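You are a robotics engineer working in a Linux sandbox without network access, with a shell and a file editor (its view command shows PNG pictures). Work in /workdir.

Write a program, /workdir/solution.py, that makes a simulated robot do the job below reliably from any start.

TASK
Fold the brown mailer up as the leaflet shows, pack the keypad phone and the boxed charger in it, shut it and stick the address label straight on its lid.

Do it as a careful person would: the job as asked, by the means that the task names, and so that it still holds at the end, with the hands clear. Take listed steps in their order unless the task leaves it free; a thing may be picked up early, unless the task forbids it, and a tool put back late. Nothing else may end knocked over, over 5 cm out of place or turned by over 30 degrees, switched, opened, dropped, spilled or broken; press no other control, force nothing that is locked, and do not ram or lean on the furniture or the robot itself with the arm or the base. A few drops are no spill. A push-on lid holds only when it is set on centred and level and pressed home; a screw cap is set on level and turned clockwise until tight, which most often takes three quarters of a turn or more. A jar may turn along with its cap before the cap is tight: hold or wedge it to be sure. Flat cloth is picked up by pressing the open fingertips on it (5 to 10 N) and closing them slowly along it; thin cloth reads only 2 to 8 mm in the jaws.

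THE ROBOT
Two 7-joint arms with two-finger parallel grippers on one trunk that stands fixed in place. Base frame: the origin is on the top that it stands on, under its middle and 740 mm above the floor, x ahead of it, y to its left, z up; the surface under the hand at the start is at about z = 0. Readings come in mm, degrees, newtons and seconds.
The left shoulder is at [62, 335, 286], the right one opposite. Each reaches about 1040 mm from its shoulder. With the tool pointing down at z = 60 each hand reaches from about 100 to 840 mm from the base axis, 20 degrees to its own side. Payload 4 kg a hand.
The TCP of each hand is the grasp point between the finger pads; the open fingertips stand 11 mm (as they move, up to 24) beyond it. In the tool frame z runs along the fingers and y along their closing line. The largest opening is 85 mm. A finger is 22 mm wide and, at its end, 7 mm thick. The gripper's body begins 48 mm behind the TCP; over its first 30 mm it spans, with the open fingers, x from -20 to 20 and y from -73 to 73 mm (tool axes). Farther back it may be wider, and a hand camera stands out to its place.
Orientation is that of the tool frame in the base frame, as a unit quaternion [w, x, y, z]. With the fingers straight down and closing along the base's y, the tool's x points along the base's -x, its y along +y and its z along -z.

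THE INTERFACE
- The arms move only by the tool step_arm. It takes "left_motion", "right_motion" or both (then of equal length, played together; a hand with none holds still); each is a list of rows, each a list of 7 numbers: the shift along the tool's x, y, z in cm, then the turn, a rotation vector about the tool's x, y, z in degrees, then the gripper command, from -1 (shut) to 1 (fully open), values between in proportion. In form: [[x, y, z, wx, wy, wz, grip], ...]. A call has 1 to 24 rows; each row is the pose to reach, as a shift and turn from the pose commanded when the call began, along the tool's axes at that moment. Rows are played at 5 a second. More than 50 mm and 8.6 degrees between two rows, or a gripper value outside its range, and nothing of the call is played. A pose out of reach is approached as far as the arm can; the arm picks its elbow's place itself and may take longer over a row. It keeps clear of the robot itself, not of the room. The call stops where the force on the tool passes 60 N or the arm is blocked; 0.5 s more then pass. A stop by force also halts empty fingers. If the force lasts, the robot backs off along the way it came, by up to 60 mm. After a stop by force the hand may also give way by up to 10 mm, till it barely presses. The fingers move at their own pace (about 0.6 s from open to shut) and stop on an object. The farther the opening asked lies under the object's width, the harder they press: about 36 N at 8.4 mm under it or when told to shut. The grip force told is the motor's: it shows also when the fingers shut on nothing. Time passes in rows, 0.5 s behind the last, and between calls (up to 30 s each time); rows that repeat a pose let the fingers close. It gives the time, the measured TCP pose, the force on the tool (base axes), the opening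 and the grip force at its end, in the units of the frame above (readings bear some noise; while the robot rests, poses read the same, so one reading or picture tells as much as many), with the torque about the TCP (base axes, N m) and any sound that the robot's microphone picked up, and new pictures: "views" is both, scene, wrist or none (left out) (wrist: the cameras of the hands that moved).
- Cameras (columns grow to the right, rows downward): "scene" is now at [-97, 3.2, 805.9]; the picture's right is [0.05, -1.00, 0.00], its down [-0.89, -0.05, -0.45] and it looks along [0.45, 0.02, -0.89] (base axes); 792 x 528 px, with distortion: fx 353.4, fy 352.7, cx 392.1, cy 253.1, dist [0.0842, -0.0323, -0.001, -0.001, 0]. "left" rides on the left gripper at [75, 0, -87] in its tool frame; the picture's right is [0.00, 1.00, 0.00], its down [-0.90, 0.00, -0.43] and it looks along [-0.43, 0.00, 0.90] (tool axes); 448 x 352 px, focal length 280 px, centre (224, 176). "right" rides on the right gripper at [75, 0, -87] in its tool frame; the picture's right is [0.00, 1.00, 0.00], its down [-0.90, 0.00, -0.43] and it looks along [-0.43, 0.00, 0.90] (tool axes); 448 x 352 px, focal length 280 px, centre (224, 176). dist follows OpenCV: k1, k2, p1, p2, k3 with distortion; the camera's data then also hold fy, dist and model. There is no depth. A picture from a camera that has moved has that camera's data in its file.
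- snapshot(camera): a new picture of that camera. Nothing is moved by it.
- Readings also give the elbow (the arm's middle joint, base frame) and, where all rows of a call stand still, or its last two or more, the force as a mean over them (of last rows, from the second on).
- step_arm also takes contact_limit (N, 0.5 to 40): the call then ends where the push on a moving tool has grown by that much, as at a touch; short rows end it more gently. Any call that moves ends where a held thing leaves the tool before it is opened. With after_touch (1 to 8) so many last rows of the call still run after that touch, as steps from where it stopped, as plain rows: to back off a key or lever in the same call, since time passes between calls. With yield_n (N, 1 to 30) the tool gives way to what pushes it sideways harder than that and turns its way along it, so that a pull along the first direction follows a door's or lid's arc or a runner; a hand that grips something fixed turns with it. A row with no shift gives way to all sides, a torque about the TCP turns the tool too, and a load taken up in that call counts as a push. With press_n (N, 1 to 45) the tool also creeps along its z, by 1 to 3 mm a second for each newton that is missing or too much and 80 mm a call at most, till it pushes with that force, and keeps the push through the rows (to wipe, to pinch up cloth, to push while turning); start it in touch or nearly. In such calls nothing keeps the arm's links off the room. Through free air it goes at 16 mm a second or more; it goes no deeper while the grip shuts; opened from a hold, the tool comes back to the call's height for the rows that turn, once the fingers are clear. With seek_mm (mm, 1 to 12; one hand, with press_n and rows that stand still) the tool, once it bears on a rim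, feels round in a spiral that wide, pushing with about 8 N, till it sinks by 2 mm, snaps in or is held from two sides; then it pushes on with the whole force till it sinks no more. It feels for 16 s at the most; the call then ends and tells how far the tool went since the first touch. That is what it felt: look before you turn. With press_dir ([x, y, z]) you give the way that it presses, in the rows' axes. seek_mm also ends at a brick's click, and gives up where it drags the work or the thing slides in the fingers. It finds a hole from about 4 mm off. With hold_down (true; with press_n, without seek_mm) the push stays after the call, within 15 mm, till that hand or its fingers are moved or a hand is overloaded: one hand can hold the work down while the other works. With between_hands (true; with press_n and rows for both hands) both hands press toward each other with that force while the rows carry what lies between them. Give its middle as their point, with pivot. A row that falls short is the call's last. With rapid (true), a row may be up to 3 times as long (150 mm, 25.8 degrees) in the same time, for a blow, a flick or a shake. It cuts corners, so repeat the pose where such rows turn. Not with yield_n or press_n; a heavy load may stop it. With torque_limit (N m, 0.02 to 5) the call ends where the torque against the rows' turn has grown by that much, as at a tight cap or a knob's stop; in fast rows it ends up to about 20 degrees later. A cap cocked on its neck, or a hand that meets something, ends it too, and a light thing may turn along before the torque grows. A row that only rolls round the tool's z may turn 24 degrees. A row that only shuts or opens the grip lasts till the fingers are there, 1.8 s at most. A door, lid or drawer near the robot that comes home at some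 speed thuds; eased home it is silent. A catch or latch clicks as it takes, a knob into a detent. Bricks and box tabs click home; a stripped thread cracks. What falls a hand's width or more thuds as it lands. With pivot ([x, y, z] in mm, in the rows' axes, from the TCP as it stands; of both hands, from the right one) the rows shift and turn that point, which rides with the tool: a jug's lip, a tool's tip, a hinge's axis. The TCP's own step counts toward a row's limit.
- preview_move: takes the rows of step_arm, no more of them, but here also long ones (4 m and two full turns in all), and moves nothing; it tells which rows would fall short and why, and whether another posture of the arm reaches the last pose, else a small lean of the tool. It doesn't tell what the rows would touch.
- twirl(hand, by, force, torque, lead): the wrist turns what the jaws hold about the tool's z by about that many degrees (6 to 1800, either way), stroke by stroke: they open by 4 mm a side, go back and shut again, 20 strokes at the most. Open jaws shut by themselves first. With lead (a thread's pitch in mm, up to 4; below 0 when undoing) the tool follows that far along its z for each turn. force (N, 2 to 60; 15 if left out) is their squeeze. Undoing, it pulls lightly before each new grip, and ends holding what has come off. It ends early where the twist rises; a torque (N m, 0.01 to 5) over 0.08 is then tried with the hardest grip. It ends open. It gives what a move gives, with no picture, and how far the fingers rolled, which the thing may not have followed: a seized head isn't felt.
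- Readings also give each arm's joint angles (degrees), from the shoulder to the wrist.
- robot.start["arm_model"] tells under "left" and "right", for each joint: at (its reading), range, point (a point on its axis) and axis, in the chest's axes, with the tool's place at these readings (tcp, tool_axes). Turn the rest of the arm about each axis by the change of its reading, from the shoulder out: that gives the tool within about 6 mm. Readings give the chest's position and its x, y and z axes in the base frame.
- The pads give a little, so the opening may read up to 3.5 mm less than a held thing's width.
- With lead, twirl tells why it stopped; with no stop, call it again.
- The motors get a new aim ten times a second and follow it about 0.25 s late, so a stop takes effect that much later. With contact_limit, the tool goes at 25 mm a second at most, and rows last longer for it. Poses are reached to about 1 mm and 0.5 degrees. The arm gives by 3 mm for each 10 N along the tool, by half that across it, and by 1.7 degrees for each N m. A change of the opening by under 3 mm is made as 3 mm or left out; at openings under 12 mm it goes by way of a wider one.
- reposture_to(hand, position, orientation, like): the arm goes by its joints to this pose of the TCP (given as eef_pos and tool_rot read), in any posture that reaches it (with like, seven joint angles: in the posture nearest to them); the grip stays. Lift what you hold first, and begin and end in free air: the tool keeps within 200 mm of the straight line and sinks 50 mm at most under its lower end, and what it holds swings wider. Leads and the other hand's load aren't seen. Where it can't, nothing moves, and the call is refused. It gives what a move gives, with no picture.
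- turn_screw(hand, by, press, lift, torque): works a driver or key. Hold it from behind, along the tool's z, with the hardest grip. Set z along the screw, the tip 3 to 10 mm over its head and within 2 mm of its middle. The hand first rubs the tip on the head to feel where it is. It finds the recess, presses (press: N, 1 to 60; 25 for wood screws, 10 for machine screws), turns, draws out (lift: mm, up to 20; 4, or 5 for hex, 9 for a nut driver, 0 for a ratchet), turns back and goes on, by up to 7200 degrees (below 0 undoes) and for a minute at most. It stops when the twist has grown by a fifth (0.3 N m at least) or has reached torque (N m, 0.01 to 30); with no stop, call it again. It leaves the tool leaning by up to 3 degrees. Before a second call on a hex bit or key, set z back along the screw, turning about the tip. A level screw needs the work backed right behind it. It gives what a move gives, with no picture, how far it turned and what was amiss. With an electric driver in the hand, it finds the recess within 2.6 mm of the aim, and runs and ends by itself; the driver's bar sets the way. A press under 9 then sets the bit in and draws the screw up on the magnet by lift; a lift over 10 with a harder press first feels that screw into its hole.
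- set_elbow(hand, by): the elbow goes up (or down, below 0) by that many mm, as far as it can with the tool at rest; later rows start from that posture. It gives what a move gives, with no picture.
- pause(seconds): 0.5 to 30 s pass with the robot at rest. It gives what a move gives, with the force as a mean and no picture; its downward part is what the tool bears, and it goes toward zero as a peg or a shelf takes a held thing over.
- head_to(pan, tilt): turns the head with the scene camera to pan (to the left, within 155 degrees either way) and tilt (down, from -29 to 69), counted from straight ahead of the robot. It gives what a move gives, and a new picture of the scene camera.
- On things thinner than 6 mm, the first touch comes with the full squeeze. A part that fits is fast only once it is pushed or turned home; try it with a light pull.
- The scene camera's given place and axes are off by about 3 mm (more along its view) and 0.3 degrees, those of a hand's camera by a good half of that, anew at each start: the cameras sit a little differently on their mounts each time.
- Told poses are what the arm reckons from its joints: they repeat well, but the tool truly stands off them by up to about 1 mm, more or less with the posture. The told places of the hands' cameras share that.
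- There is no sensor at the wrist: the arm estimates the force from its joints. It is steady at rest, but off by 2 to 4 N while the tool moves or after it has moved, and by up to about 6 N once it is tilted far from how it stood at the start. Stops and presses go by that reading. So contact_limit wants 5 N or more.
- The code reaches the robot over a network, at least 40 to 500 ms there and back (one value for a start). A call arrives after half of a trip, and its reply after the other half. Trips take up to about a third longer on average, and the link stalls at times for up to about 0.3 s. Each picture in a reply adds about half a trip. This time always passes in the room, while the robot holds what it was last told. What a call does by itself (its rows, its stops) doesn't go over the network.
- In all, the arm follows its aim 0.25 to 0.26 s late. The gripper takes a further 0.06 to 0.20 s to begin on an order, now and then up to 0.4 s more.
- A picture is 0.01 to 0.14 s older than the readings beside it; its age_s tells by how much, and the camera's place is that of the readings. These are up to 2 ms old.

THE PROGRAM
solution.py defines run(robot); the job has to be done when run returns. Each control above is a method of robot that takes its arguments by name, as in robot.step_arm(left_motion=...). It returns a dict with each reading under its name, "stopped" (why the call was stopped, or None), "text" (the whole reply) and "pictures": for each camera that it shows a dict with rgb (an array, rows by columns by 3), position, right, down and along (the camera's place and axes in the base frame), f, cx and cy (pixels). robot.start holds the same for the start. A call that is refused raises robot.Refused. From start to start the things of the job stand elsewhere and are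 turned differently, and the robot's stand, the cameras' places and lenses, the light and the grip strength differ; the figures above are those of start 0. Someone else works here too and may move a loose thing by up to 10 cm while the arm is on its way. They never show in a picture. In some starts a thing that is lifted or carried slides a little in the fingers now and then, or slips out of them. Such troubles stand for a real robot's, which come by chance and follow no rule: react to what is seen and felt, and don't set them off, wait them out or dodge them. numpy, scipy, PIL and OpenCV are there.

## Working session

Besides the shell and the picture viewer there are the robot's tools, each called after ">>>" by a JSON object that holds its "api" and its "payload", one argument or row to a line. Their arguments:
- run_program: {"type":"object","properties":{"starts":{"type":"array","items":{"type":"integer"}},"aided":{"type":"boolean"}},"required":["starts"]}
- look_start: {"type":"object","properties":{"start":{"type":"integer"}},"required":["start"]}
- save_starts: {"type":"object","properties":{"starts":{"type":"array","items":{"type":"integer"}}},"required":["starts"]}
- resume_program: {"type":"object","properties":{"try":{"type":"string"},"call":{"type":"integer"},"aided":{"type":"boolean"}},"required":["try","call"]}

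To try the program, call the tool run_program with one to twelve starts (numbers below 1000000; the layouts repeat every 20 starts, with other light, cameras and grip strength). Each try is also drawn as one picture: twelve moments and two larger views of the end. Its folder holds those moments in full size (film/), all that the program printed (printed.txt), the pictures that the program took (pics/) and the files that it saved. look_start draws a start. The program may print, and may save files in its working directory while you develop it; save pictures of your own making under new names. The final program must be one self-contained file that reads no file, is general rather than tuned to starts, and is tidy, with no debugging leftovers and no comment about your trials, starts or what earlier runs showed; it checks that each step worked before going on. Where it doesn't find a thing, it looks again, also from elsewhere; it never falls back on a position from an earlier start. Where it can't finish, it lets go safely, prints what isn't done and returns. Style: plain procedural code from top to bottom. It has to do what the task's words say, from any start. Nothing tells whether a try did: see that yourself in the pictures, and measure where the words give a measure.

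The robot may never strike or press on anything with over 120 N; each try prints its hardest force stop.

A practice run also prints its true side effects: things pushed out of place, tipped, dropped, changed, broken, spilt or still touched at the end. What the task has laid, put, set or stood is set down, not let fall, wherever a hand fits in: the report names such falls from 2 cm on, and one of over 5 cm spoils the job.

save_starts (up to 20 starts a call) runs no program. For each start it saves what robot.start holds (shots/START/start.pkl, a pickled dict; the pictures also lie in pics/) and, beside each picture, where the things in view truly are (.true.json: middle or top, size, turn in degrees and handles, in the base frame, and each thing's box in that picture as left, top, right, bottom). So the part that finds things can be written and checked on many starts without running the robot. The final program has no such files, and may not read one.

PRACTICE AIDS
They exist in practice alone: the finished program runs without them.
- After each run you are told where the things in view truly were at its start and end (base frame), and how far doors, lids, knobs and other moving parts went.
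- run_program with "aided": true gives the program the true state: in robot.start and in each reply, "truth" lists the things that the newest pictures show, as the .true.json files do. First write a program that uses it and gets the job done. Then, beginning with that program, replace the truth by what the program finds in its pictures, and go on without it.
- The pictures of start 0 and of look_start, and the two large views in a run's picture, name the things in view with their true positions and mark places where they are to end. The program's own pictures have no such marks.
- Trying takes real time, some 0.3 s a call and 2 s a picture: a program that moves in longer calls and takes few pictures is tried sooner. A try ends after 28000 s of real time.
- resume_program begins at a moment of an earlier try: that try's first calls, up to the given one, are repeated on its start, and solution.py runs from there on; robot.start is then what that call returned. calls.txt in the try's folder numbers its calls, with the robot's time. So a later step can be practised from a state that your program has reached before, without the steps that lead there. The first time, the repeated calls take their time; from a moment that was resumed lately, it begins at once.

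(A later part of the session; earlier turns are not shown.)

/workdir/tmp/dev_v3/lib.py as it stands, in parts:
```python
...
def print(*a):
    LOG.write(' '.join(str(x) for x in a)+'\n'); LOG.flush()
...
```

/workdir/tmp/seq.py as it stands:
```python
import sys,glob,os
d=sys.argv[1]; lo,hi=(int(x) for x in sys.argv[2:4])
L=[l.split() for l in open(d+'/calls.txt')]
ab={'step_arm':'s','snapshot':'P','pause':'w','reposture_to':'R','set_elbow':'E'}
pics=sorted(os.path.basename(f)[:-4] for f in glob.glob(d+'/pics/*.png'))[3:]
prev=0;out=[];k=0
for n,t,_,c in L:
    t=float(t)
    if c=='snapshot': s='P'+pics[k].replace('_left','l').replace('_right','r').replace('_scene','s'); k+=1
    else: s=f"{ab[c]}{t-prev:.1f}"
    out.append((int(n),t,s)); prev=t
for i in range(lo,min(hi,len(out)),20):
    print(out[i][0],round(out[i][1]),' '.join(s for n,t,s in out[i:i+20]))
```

```bash
cd /workdir; grep -n "click" solution.py; grep -n "def fold_side" -B75 -A25 solution.py | sed -n '1,130p'; grep -n "touched something" -B22 -A8 solution.py; python3 tmp/seq.py runs/086_start1097 200 500 | cut -c1-220
```

```text
249:    state["clicks"] += reply["text"].count("click")
1275:    """Squeeze a rolled side wall till its tabs stand over their slots, and push it down till they click home."""
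1288:        if depth == 53 or state["clicks"] < tabs_home + 2:
1292:    if state["clicks"] <= tabs_home:
1294:        raise Trouble("the side wall's tabs did not click home")
1762:                 clicks=0, labelled=False)
1260-    if risen > 75:
1261-        return straddle(side, (76, 108, 100), (76, 108, 15), mm=15)
1262-    if bent > 30:
1263-        straddle(side, (80, 165, 115, 30), (80, 165, 42, 30), (45, 130, 48, 30), (18, 103, 55, 30), (41, 103, 55, 30), mm=15)
1264-        straddle(side, (47, 103, 55))
1265-    else:
1266-        fly({hand: [box(tips([250 * side, -8, z], tool(FRONT, 25 * side))) for z in (110, 35)]})
1267-        steps = (20, 15, 25), (32, 25, 25), (46, 35, 25), (60, 40, 20), (72, 42, 14, 20), (84, 44, 7, 40), (93, 48, 0, 62)
1268-        move({hand: [box(roller(side, *step)) for step in steps]}, mm=25)
1269-        move({hand: [box(roller(side, 93, bend, 0, 62)) for bend in (66, 82)]}, mm=10)
1270-        straddle(side, (53, 113, 60))
1271-    straddle(side, (54, 104, 50), (59, 102, 39), (66, 101, 29), (72, 100, 11), (78, 100, 15), (84, 100, 19))
1272-
1273-
1274-def lock_side(side):
1275-    """Squeeze a rolled side wall till its tabs stand over their slots, and push it down till they click home."""
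1276-    hand, tabs_home = hand_at(side), 2 * len(state["locked"])
1277-    straddle(side, (92.2, 97.2, 19))
1278-    for z in (24, 28, 32, 32):
1279-        if width(hand) > 11:
1280-            straddle(side, (94.7, 94.7, z))
1281-            pause(1.5)
1282-    if width(hand) < 11:
1283-        straddle(side, *[(94.7 - aim(hand)[2] / 2, 94.7 + aim(hand)[2] / 2, z) for z in (-2, -2, 10)], mm=4)
1284-    straddle(side, (82, 108, 14))
1285-    straddle(side, (82, 108, 85), mm=30)
1286-    look_at_side(side)
1287-    for depth in (53, 47):
1288-        if depth == 53 or state["clicks"] < tabs_home + 2:
1289-            move({hand: [box(astride(side, 95, 95, z)) for z in (95, 73)]})
1290-            move({hand: [box(astride(side, 95, 95, depth))]}, mm=5)
1291-            move({hand: [box(astride(side, 95, 95, 95))]}, mm=20)
1292-    if state["clicks"] <= tabs_home:
1293-        doubt_side(side)
1294-        raise Trouble("the side wall's tabs did not click home")
1295-    state["locked"].append(side)
1296-    state["folds"].update({"front wall": 90, "back wall": 88})
1297-
1298-
1299-def wing_pusher(side, u, ahead, opening):
1300-    """The pose in which the front finger's pad is so far ahead of the upright lid, at the height of its wings."""
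1301-    c, s = cos_sin(WALL_REST + 3)
1302-    R = turn([1, 0, 0], WALL_REST + 3 - 90) @ tool(90 - 90 * side, 55 * side)
1303-    return tips(vec(u * side, 54, 1.5) + vec(0, c, s) * 112 + vec(0, -s, c) * (ahead - opening / 2), R, opening)
1304-
1305-
1306-def fold_wing(side):
1307-    """Sweep a lid wing forward and in, and squeeze it against the lid till its crease sets."""
1308-    hand = hand_at(side)
1309-    if ("wing", side) in state["folds"]:
1310-        return
1311-    travel({hand: box(wing_pusher(side, 175, -25, 0))})
1312-    steps = (124, -25, 0), (124, 0, 0), (122, 22, 25), (114, 36, 48), (100, 39, 51), (84, 36, 47), (70, 31, 42), (56, 24, 36)
1313-    move({hand: [box(wing_pusher(side, *step)) for step in steps]}, mm=12)
1314-    move({hand: [box(wing_pusher(side, 55, 11.5, 13))]}, mm=3, may_stop=True)
1315-    pause(4)
1316-    squeezed = width(hand) < 19
1317-    move({hand: [box(wing_pusher(side, *step)) for step in ((58, 26, 46), (80, 34, 56), (175, 34, 56))]}, mm=25)
1318-    check(squeezed, "the wing stood on edge between the fingers")
1319-    state["pending"] = [{("wing", side): 95}]
1320-    confirm(*HANDS)
1321-
1322-
1323-def bend_lid_back(side):
1324-    """Push the lid back by the edge of its flap, out of the way of the packing."""
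1325-    hand, R = hand_at(side), tool(90 - 90 * side, 15 * side)
1326-    travel({hand: box(tips([170 * side, -5, 200], R))})
1327-    state["pending"] = [{"lid": -23}]
1328-    fly({hand: [box(tips([40 * side, -5, z], R)) for z in (200, 160)]})
1329-    move({hand: [box(tips([40 * side, v, 166], R)) for v in (20, 105)]}, mm=15)
1330-    pause(4)
1331-    move({hand: [box(tips([40 * side, 30, z], R)) for z in (166, 220)]}, mm=25)
1332-    confirm(*HANDS)
1333-
1334-
1335:def fold_side(side):
1336-    """With one hand holding the front wall, fold a side's ears, its wall and its lid wing."""
1337-    hand, holder = hand_at(side), hand_at(-side)
1338-    work = [tips([u * side, v, z], tool(FRONT, lean * side)) for u, v, z, lean in (
1339-        (258, -4, 7, 35), (175, -75, 20, 12), (173, 100, 20, 48), (175, 0, 40, 48), (200, 140, 128, 20), (250, 0, 110, 25),
1340-        (60, -45, 20, 12), (125, -75, 20, 12))]
1341-    work += [high(astride(side, 95, 95, 95)), astride(side, 60, 120, 100), astride(side, 90, 100, 10), roller(side, 4, 20, 35)]
1342-    work += [wing_pusher(side, *step) for step in ((175, -25, 0), (124, -25, 0), (122, 22, 25), (56, 24, 44))]
1343-    work += [side_view(side), high(wing_pusher(side, 175, -25, 0)), tips([40 * side, 0, 220], tool(90 - 90 * side, 15 * side))]
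1344-    held = [front_grip(side, z=20), high(way_off(front_grip(side))[-1]), tilted_grip(side)[1]]
1345-    arrange(90, [{hand: pose} for pose in work] + [{holder: pose} for pose in held])
1346-    approach({holder: way_off(front_grip(side))[-1], hand: side_view(side)})
1347-    pinch(holder, front_grip(side))
1348-    move({holder: [box(front_grip(side, z=19))]}, mm=5)
1349-    state["folds"]["front wall"] = 90
1350-    locate(*HANDS)
1351-    if angle(("outer", side)) < 20:
1352-        fold_ear(side, -1)
1353-        fold_ear(side, 1)
1354-        raise_side(side)
1355-    if side not in state["locked"]:
1356-        if not state["locked"]:
1357-            nudge_back_wall(side)
1358-        roll_side(side)
1359-        lock_side(side)
1360-    fold_wing(side)
226-    return np.min(np.broadcast_arrays(*gaps), axis=0)
227-
228-
229-def room_at(origins, yaw, outline, stances, solids):
230-    """The least room for an outline and for the hands' stances in its frame, at each of many origins."""
231-    turning = yawed(yaw)
232-    gaps = [distance(origins[:, None] + outline @ turning.T, solids).min(1)]
233-    for stance in stances:
234-        gaps.append(clearance({hand: (origins + turning @ pose[0], turning @ pose[1]) for hand, pose in stance.items()}, solids))
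235-    return np.min(gaps, axis=0)
236-
237-
238-# -------------------------------------------------------------------- motion
239-
240-def call(control, **arguments):
241-    try:
242-        reply = getattr(state["robot"], control)(**arguments)
243-    except state["robot"].Refused as refusal:
244-        raise Trouble(str(refusal))
245-    if "left_eef_pos" in reply:
246-        state["reading"] = reply
247-    if "leant on" in reply["text"]:
248:        print("An arm has touched something.")
249-    state["clicks"] += reply["text"].count("click")
250-    return reply
251-
252-
253-def pause(seconds):
254-    call("pause", seconds=seconds)
255-
256-
201 414 s1.4 s2.0 s1.1 s1.4 s1.8 P236l P237s s1.6 R8.8 s1.4 s1.5 s1.3 P243l P244r P245s s2.0 s1.2 s1.5 s1.2 P250l
221 444 P251r P252s s1.5 s1.1 R1.9 s3.9 w4.8 s2.0 s1.2 s1.2 P261l P262r P263s s2.4 s1.4 R1.7 s1.4 s4.0 w4.9 s2.1
241 482 s1.4 s1.4 s1.3 R2.6 P276l P277r P278s s2.3 R2.2 s1.4 R1.7 s1.2 s1.3 s2.0 s1.4 s2.2 s1.1 s2.9 w2.8 s2.6
261 516 s2.1 s1.3 R2.4 P296l P297r P298s s2.7 R2.0 s1.8 s2.6 s1.6 s1.7 s3.0 s1.6 s2.0 s3.0 s1.5 s3.1 s1.5 s1.4
281 553 s1.6 s1.6 s1.2 P317l P318r P319s s4.6 s1.8 s1.5 s1.2 s2.0 s1.4 s1.1 s1.6 s1.7 s1.4 s1.2 s1.2 s1.0 R5.5
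301 585 s1.4 s1.0 s1.3 P338l P339r P340s R10.2 s1.3 s1.2 P344l P345r P346s s2.0 s1.2 s1.5 s1.2 P351l P352r P353s s1.9
321 614 s1.9 R2.3 s2.6 s1.5 s4.2 s1.5 s3.1 s1.5 s1.5 s1.1 R1.9 s1.1 s1.6 P368l P369r P370s s4.6 s1.8 s1.4 s1.2
341 650 s2.1 s1.4 s1.1 s1.6 s1.2 s1.2 s1.3 s1.1 s1.1 R5.4 s2.1 s1.1 s1.4 P388l P389r P390s R10.6 s2.0 s1.2 P394l
361 686 P395r P396s s2.0 s1.2 s1.5 s1.2 P401l P402r P403s s1.9 R1.9 s2.0 s2.6 s1.6 s4.2 s1.6 s3.0 s1.6 s1.5 s1.2
381 718 s1.1 s1.7 P417l P418r P419s s4.6 s1.9 s1.4 s1.2 s2.1 s1.4 s1.4 s1.3 s1.2 s1.1 s1.6 s1.2 s1.0 R5.5 s2.0
401 752 s1.1 s1.2 P437l P438r P439s R10.6 s2.0 s1.4 P443l P444r P445s s2.2 s1.3 s1.4 s1.2 P450l P451r P452s s2.0 s1.9
421 784 s2.6 s2.2 R2.0 s4.2 s1.7 s3.0 s1.6 s2.2 s1.1 s1.1 s1.6 P466l P467r P468s s4.7 s1.8 s1.4 s1.3 s2.0 s1.5
441 820 s2.0 s1.3 s1.2 s1.1 s1.6 s1.1 s1.0 R5.5 s1.3 s1.0 s1.3 P486l P487r P488s R10.4 s1.3 s1.2 P492l P493r P494s
461 855 s2.2 s1.2 s1.5 s1.2 P499l P500r P501s s2.0 s2.7 s3.4 s1.5 R2.0 s4.3 s1.5 s3.1 s1.5 s1.4 s1.6 s1.3 s1.3
481 888 P515l P516r P517s s4.8 s1.8 s1.4 s1.3 s2.0 s1.5 s1.0 s1.6 s1.6 s1.3 s1.2
```

View /workdir/runs/086_start1097/film.png

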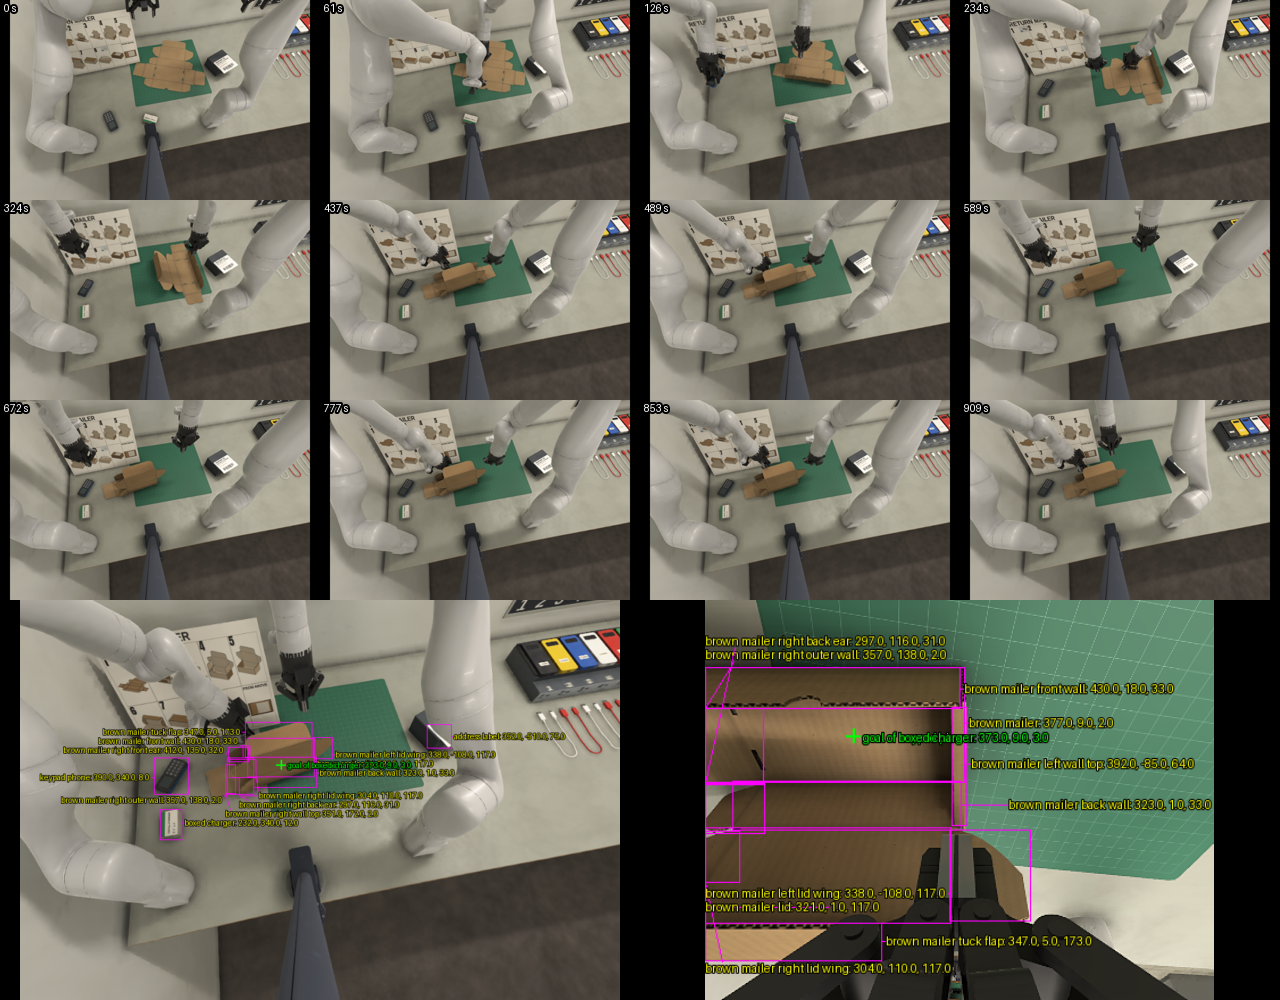

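```bash
cd /workdir; python3 - <<'E'
src=open('/workdir/tmp/final_v4.py').read()
src+='''

_call=call; N=[0]
def call(control, **arguments):
    reply=_call(control, **arguments); N[0]+=1
    t=reply["text"]
    for line in t.splitlines():
        if "leant" in line or "click" in line or "sound" in line.lower(): print(N[0], reply.get("time"), control, line[:260], {k:np.round(reply[k]).tolist() for k in ("left_eef_pos","left_elbow","right_eef_pos","right_elbow") if k in reply})
    return reply
TRIES=1
STEPS=STEPS[:6]
'''
open('/workdir/solution.py','w').write(src)
from PIL import Image, ImageDraw
import glob,os
S=[1080,1081,1082,1084,1085,1087,1088,1090,1095,1096,1099]
W=Image.new('RGB',(4*336,3*264))
for i,s in enumerate(S):
    fs=sorted(glob.glob(f'runs/086_start{s}/pics/*.png'))
    f=[x for x in fs if 'scene' not in x][-1]
    im=Image.open(f).resize((336,264)); ImageDraw.Draw(im).text((3,3),f'{s} {os.path.basename(f)}',fill=(255,255,0)); W.paste(im,(336*(i%4),264*(i//4)))
W.save('tmp/ends.png')
E
python3 tmp/seq.py runs/086_start1090 400 600 | cut -c1-200
```

```text
401 693 R2.1 s4.2 s1.3 w4.5 s1.8 P434l P435r P436s s2.4 s1.5 s1.4 R2.1 s1.3 s1.2 s2.2 w4.6 s1.7 P446l P447r P448s
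421 726 s1.9 s1.1 s1.6 R24.2 R4.0 s1.0 s1.0 s1.0 P457r P458s s2.1 s1.1 s3.8 s0.8 s1.2 s1.5 P465r P466s s1.3 R7.1
441 780 s1.1 R8.4 s1.0 P472l s1.4 s2.2 s1.3 s1.0 s1.2 R2.9 s1.2 P480l P481s s2.0 s2.1 s1.0 s1.8 s1.0 R5.0 s1.0
461 815 P489l s2.3 s1.6 s1.7 P493l s1.1 R4.5 s0.9 P497l s1.5 s2.2 s1.2 s1.0 s1.2 R5.3 s1.0 P505l P506s s1.9 s3.4
481 848 s1.4 s1.7 P511l s1.1 s1.3 s0.9 s1.0 R2.0 R3.2 s1.5 P519l P520r P521s s2.2 s4.3 s1.4 s1.5 s1.7 s1.0 s1.3
501 876 s1.4 s1.2 s0.9 s1.0 s1.0 s1.0 s1.1 s2.2 s1.7 s3.2 w28.5 s2.6 s2.0 w14.6 s2.5 s1.4 s1.4 P547l P548r P549s
521 949 R7.2 P551r s1.2 s1.1 R2.2 s0.9 s0.8 s1.3 s2.8 s1.1 s0.8 s0.8 s0.7 s0.8 s1.0 s1.7 s1.2 s0.8 s0.8 s1.0
541 972 s1.2 s1.0 R1.4 s0.8 P574l P575r P576s s1.1 s4.0 s2.9 s2.4 s1.6 s0.8 R4.5 s1.4 P585r P586s s3.3 s2.6 s2.6
561 1006 s3.1 s2.6 s2.6 s3.2 s2.5 s2.6 s1.1 P597r P598s s4.4 s0.9 s1.0 s2.1
```

>>> {"api": "run_program", "payload": {
  "starts": [1097],
  "aided": true
}}

```text
start 1097: the program ran to its end; ended at 582 s after 303 calls; force stops 0; side effects: none; picture: runs/087_start1097/film.png
truly, at the start (base frame, mm): brown mailer middle [397.0, -177.0, 2.0], turned -111.0 degrees; keypad phone middle [154.0, 209.0, 8.0], turned 18.0 degrees; brown mailer inside top [401.0, -178.0, 3.0], turned -111.0 degrees; boxed charger middle [118.0, -7.0, 12.0], turned 63.0 degrees; address label middle [352.0, -510.0, 75.0], turned -68.0 degrees; label feeder middle [386.0, -497.0, 38.0], turned -68.0 degrees; brown mailer left back ear middle [518.0, -96.0, 2.0], turned to 0.0 degrees (shut 90.0, open 0.0); brown mailer left lid wing middle [595.0, -135.0, 2.0], turned to 0.0 degrees (shut 90.0, open 0.0); brown mailer left wall top middle [457.0, -23.0, 2.0], turned to 0.0 degrees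 (shut 90.0, open 0.0); brown mailer left outer wall middle [444.0, -56.0, 2.0], turned to -0.0 degrees (shut 90.0, open 0.0); brown mailer left inner wall middle [469.0, 9.0, 2.0], turned to 0.0 degrees (shut 90.0, open 0.0); brown mailer back wall middle [477.0, -208.0, 2.0], turned to -0.0 degrees (shut 90.0, open 0.0); brown mailer lid middle [555.0, -238.0, 2.0], turned to -0.0 degrees (shut 90.0, open 0.0); brown mailer left front ear middle [361.0, -36.0, 2.0], turned to -0.0 degrees (shut 90.0, open 0.0); leaflet middle [607.0, 208.0, 133.0], turned -86.0 degrees; brown mailer tuck flap middle [630.0, -267.0, 2.0], turned to -0.0 degrees (shut 90.0, open 0.0)
truly, at the end (base frame, mm): brown mailer middle [382.0, 13.0, 2.0], turned 99.0 degrees; keypad phone middle [390.0, 341.0, 8.0], turned -29.0 degrees; brown mailer inside top [378.0, 13.0, 3.0], turned 99.0 degrees; boxed charger middle [250.0, 340.0, 12.0], turned 90.0 degrees; address label middle [352.0, -510.0, 75.0], turned -68.0 degrees; brown mailer front wall middle [436.0, 21.0, 33.0], turned to 89.6 degrees (shut 90.0, open 0.0); brown mailer left lid wing middle [360.0, -75.0, 118.0], turned to 98.1 degrees (shut 90.0, open 0.0); brown mailer right front ear middle [418.0, 139.0, 32.0], turned to -0.8 degrees (shut 90.0, open 0.0); brown mailer left wall top middle [396.0, -81.0, 64.0], turned to 91.7 degrees (shut 90.0, open 0.0); brown mailer tuck flap middle [350.0, 8.0, 174.0], turned to 82.9 degrees (shut 90.0, open 0.0); brown mailer lid middle [325.0, 5.0, 117.0], turned to -0.6 degrees (shut 90.0, open 0.0); brown mailer left outer wall middle [397.0, -84.0, 33.0], turned to 89.6 degrees (shut 90.0, open 0.0); brown mailer left inner wall middle [396.0, -77.0, 33.0], turned to 87.7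 degrees (shut 90.0, open 0.0); brown mailer right lid wing middle [308.0, 113.0, 117.0], turned to 0.3 degrees (shut 90.0, open 0.0); brown mailer left front ear middle [426.0, -76.0, 32.0], turned to 89.5 degrees (shut 90.0, open 0.0); brown mailer back wall middle [328.0, 5.0, 33.0], turned to 88.1 degrees (shut 90.0, open 0.0)
truly, parts that move: brown mailer left back ear turns from 90 (shut) to 0 (open) degrees: 0 at the start, -44.4 to 156.4 on the way, 89.5 at the end; brown mailer left lid wing turns from 90 (shut) to 0 (open) degrees: 0 at the start, 0 to 167.3 on the way, 98.1 at the end; brown mailer left wall top turns from 90 (shut) to 0 (open) degrees: 0 at the start, -0.1 to 93 on the way, 91.7 at the end; brown mailer left outer wall turns from 90 (shut) to 0 (open) degrees: -0 at the start, -0 to 90.4 on the way, 89.6 at the end; brown mailer left inner wall turns from 90 (shut) to 0 (open) degrees: 0 at the start, 0 to 110.4 on the way, 87.7 at the end; brown mailer back wall turns from 90 (shut) to 0 (open) degrees: -0 at the start, -0.1 to 152.3 on the way, 88.1 at the end; brown mailer lid turns from 90 (shut) to 0 (open) degrees: -0 at the start, -4.3 to 10 on the way, -0.6 at the end; brown mailer left front ear turns from 90 (shut) to 0 (open) degrees: -0 at the start, -3.5 to 158.1 on the way, 89.5 at the end
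An arm has touched something.
179 349.9 step_arm the left upper arm leant on something, up to 4 N {'left_eef_pos': [399.0, 224.0, 42.0], 'left_elbow': [314.0, 378.0, 618.0], 'right_eef_pos': [141.0, 46.0, 83.0], 'right_elbow': [106.0, -156.0, 666.0]}
288 553.2 step_arm heard: click, click {'left_eef_pos': [428.0, 62.0, 42.0], 'left_elbow': [310.0, 257.0, 616.0], 'right_eef_pos': [417.0, -75.0, 91.0], 'right_elbow': [309.0, -201.0, 600.0]}
Not done: the label is on the lid, but not straight within its edges.
```

```bash
cd /workdir; cp tmp/final_v4.py solution.py; cmp solution.py runs/086_start1080/solution.py && echo restored
```

```text
restored
```

View /workdir/tmp/ends.png

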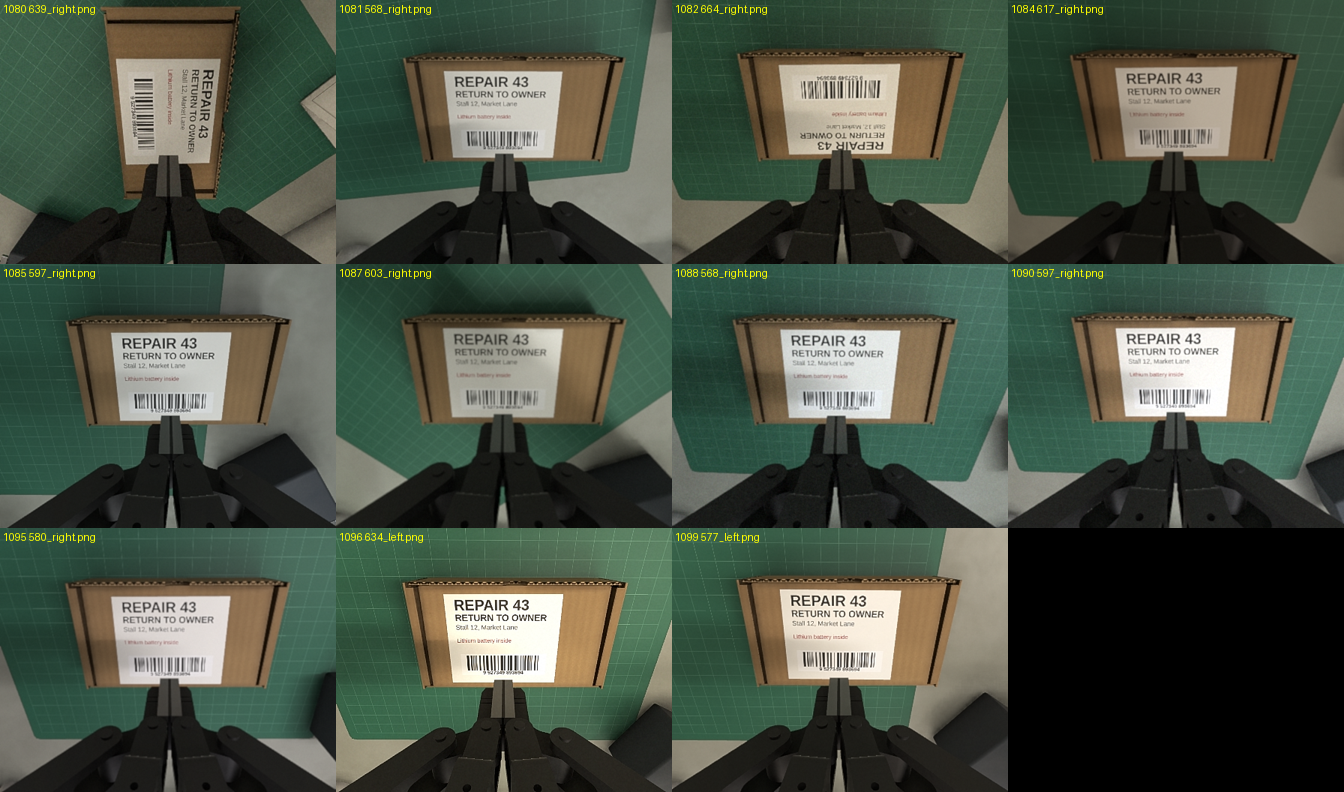

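```bash
cd /workdir; timeout 60 python3 - <<'E'
from PIL import Image, ImageDraw
import glob,os,json
S=[1080,1081,1082,1084,1085,1087,1088,1090,1095,1096,1099]
W=Image.new('RGB',(5*280,3*220)); items=[]
for s in S:
    fs=sorted(glob.glob(f'runs/086_start{s}/pics/*.png'))
    num={int(os.path.basename(f)[:3]):f for f in fs}
    solo=[f for n,f in num.items() if 'left' in f and n+1 not in num and n-1 not in num and n<max(num)-70]
    items.append((s,solo[-1]))
items+=[(1090,f'runs/086_start1090/pics/{n}_left.png') for n in ('472','480','497','505')]
for i,(s,f) in enumerate(items):
    im=Image.open(f).resize((280,220)); ImageDraw.Draw(im).text((3,3),f'{s} {os.path.basename(f)}',fill=(255,255,0)); W.paste(im,(280*(i%5),220*(i//5)))
W.save('tmp/ends.png')
E
cmp solution.py runs/086_start1099/solution.py && echo "final file = verified file"
```

```text
final file = verified file
```

View /workdir/tmp/ends.png

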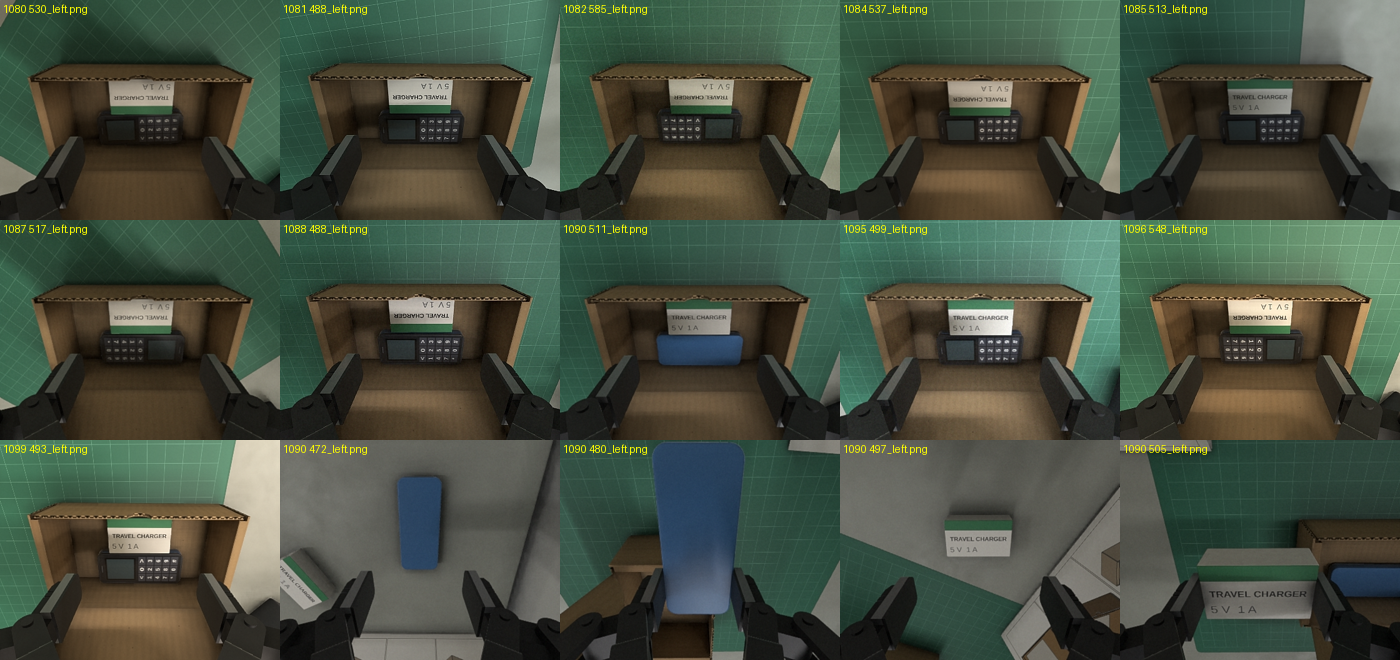

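```bash
cd /workdir; timeout 30 python3 tmp/seq.py runs/086_start1090 0 400 | cut -c1-170; timeout 60 python3 - <<'E'
from PIL import Image, ImageDraw
import glob,os
fs=sorted(glob.glob('runs/086_start1090/pics/*_left.png'))
fs=[f for f in fs if int(os.path.basename(f)[:3])<175][:30]
W=Image.new('RGB',(6*224,5*176))
for i,f in enumerate(fs):
    im=Image.open(f).resize((224,176)); ImageDraw.Draw(im).text((3,3),os.path.basename(f),fill=(255,255,0)); W.paste(im,(224*(i%6),176*(i//6)))
W.save('tmp/ends.png')
E
```

```text
1 0 P001l P002r P003s R9.8 R8.5 s1.4 P009l P010r P011s P012l P013r P014s P015l P017r P018s P019l P020r P021s R9.8 R8.6
21 56 s1.1 P027r P028l P029s s1.7 s0.7 s1.2 s1.2 s2.8 s0.9 s3.6 w6.6 s1.3 s1.0 s1.1 P043l P044s s13.0 R5.7 s0.8
41 106 R8.3 s1.3 P053l s1.4 s2.2 s1.2 s1.0 s1.3 s1.3 s0.8 s1.1 s1.0 P065l P066r P067s P068l P070r P071s s5.3 s0.8
61 136 s1.2 P076l s1.3 s2.2 s1.3 s1.2 s1.2 s1.4 s1.1 s0.8 s1.1 P087l P088r P089s P090l P092r P093s s4.7 s0.8 s1.2
81 163 P097l s1.3 s2.2 s1.3 s0.9 s1.0 s1.5 s1.0 s1.8 s1.0 s1.1 s0.8 R2.6 s1.2 P113l P114s s2.0 s1.2 s4.8 s1.3
101 191 s0.8 s1.2 s1.7 P123l P124s s1.4 R2.9 s1.0 s1.0 P129l P130r P131s s1.7 s0.8 s1.2 s1.1 s2.8 s1.0 s3.6 w6.5
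121 221 s1.4 s1.0 s1.0 P144r P145s s1.5 R1.6 R3.5 s1.0 s0.9 R1.9 s1.0 P153r P154l P155s s2.1 s1.1 s1.2 s2.5 s1.6
141 245 s1.4 s1.3 s2.3 w3.6 s1.4 s0.9 E1.3 s1.3 P170l P171r P172s s11.4 s2.1 s2.0 s2.0 s1.2 P179l P180s s2.0 s1.1
161 283 s3.8 s3.3 s3.0 s0.8 s1.2 s1.5 P190l P191s s1.0 R1.9 R8.0 s0.7 s0.8 s0.8 s0.9 R1.5 s1.8 P202l P203r P204s
181 314 E3.1 s1.3 s5.0 w10.6 s3.7 E4.7 s1.0 P213l P214r P215s s12.0 s1.0 E1.8 s1.4 s1.9 R9.6 R3.5 s1.1 P225l P226s
201 375 s2.0 s1.1 s3.6 s0.7 s1.2 s1.6 P233l P234s s1.2 R9.0 s0.9 s1.0 s0.9 P240l P241r P242s s2.0 s1.2 s0.9 P246l
221 401 P247r P248s s1.0 s0.8 s3.5 w4.6 s1.8 s0.9 s0.9 P256l P257r P258s s1.5 s1.1 R1.3 s0.7 s3.8 w4.6 s1.9 s1.0
241 432 s1.1 s0.8 P269l P270r P271s s1.6 s1.0 s0.8 s2.1 s1.2 s2.2 s2.6 w2.5 s1.6 s1.0 R1.7 s0.8 P284l P285r P286s
261 455 s1.9 s1.8 s2.3 s2.0 s1.3 s2.8 s2.1 s1.7 s2.7 s0.8 s2.8 s1.3 s1.1 s0.9 s0.9 s0.9 P304l P305r P306s s4.5
281 487 s1.6 s1.1 s1.0 R2.9 s1.1 s4.2 s1.3 w4.6 s2.5 P317l P318r P319s s2.6 s1.9 s1.7 s9.2 R5.5 s2.2 s1.9 s1.7
301 536 R3.4 R3.5 s1.1 P332r P333s s2.8 s1.2 s2.2 s0.7 s1.2 s1.6 P340r P341s s1.1 R8.3 s2.0 s1.2 s1.8 P347r P348l
321 565 P349s s2.0 s1.2 s0.9 P353l P354r P355s s1.0 R1.5 s1.5 s4.3 w4.6 s2.5 s0.8 s0.8 P364l P365r P366s s1.4 s0.9
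341 591 R2.0 s0.9 R2.0 s1.3 E1.3 s4.5 w4.6 E1.1 s1.9 s1.1 s1.1 R2.2 s1.2 R2.1 P383l P384r P385s s1.6 R2.5 s1.3
361 624 E2.0 s0.8 s2.2 E1.5 s1.1 s2.2 s2.8 s1.4 w2.6 s2.3 s1.2 R2.1 s1.6 P402l P403r P404s s2.1 s1.2 R2.7 s3.0
381 657 s1.5 s1.7 s3.3 s1.3 s2.7 s1.3 s1.2 s1.1 s1.4 R1.8 s1.4 P420l P421r P422s s4.4 s1.6 s1.2 s1.7 R5.4 s1.9
```

View /workdir/tmp/ends.png

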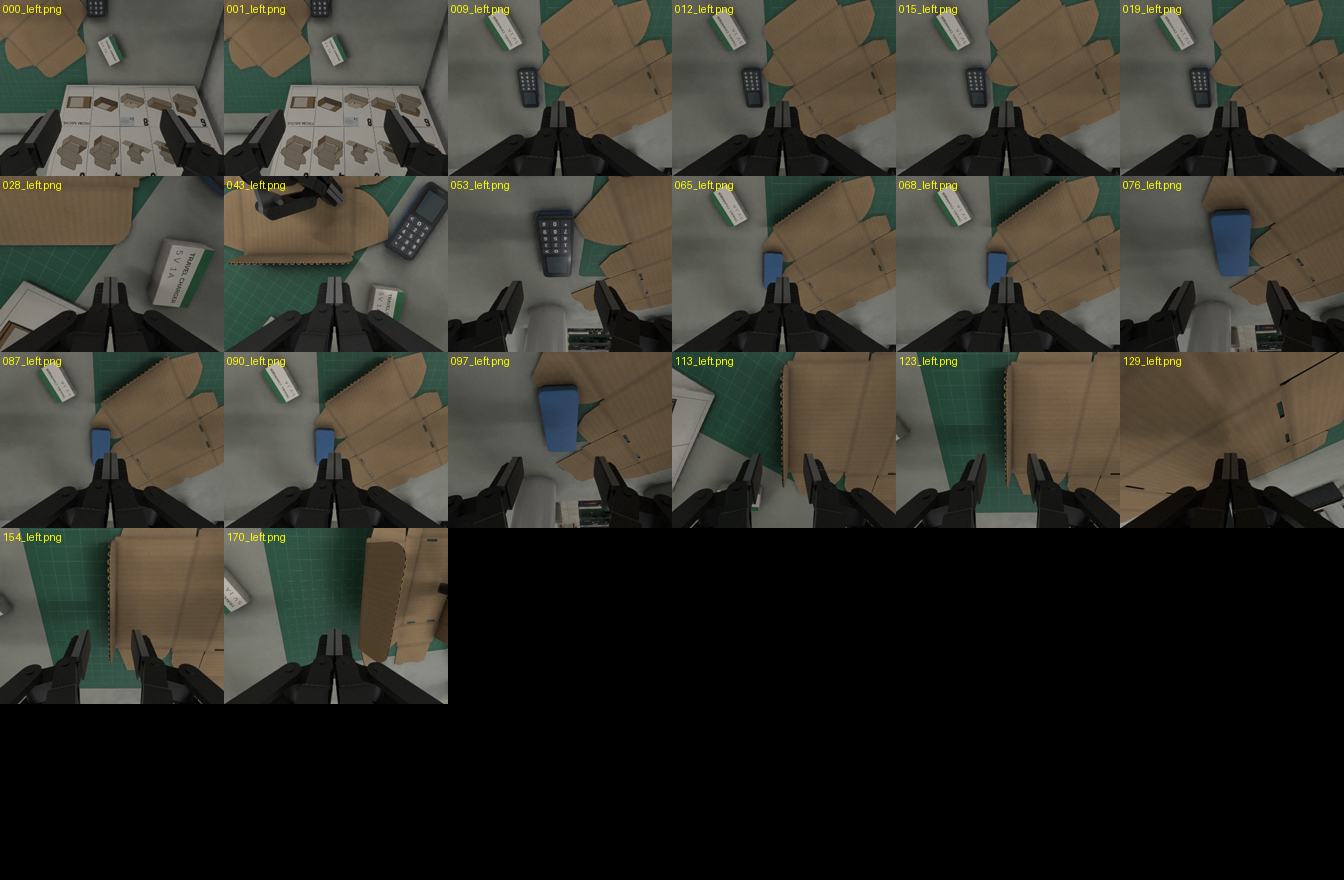

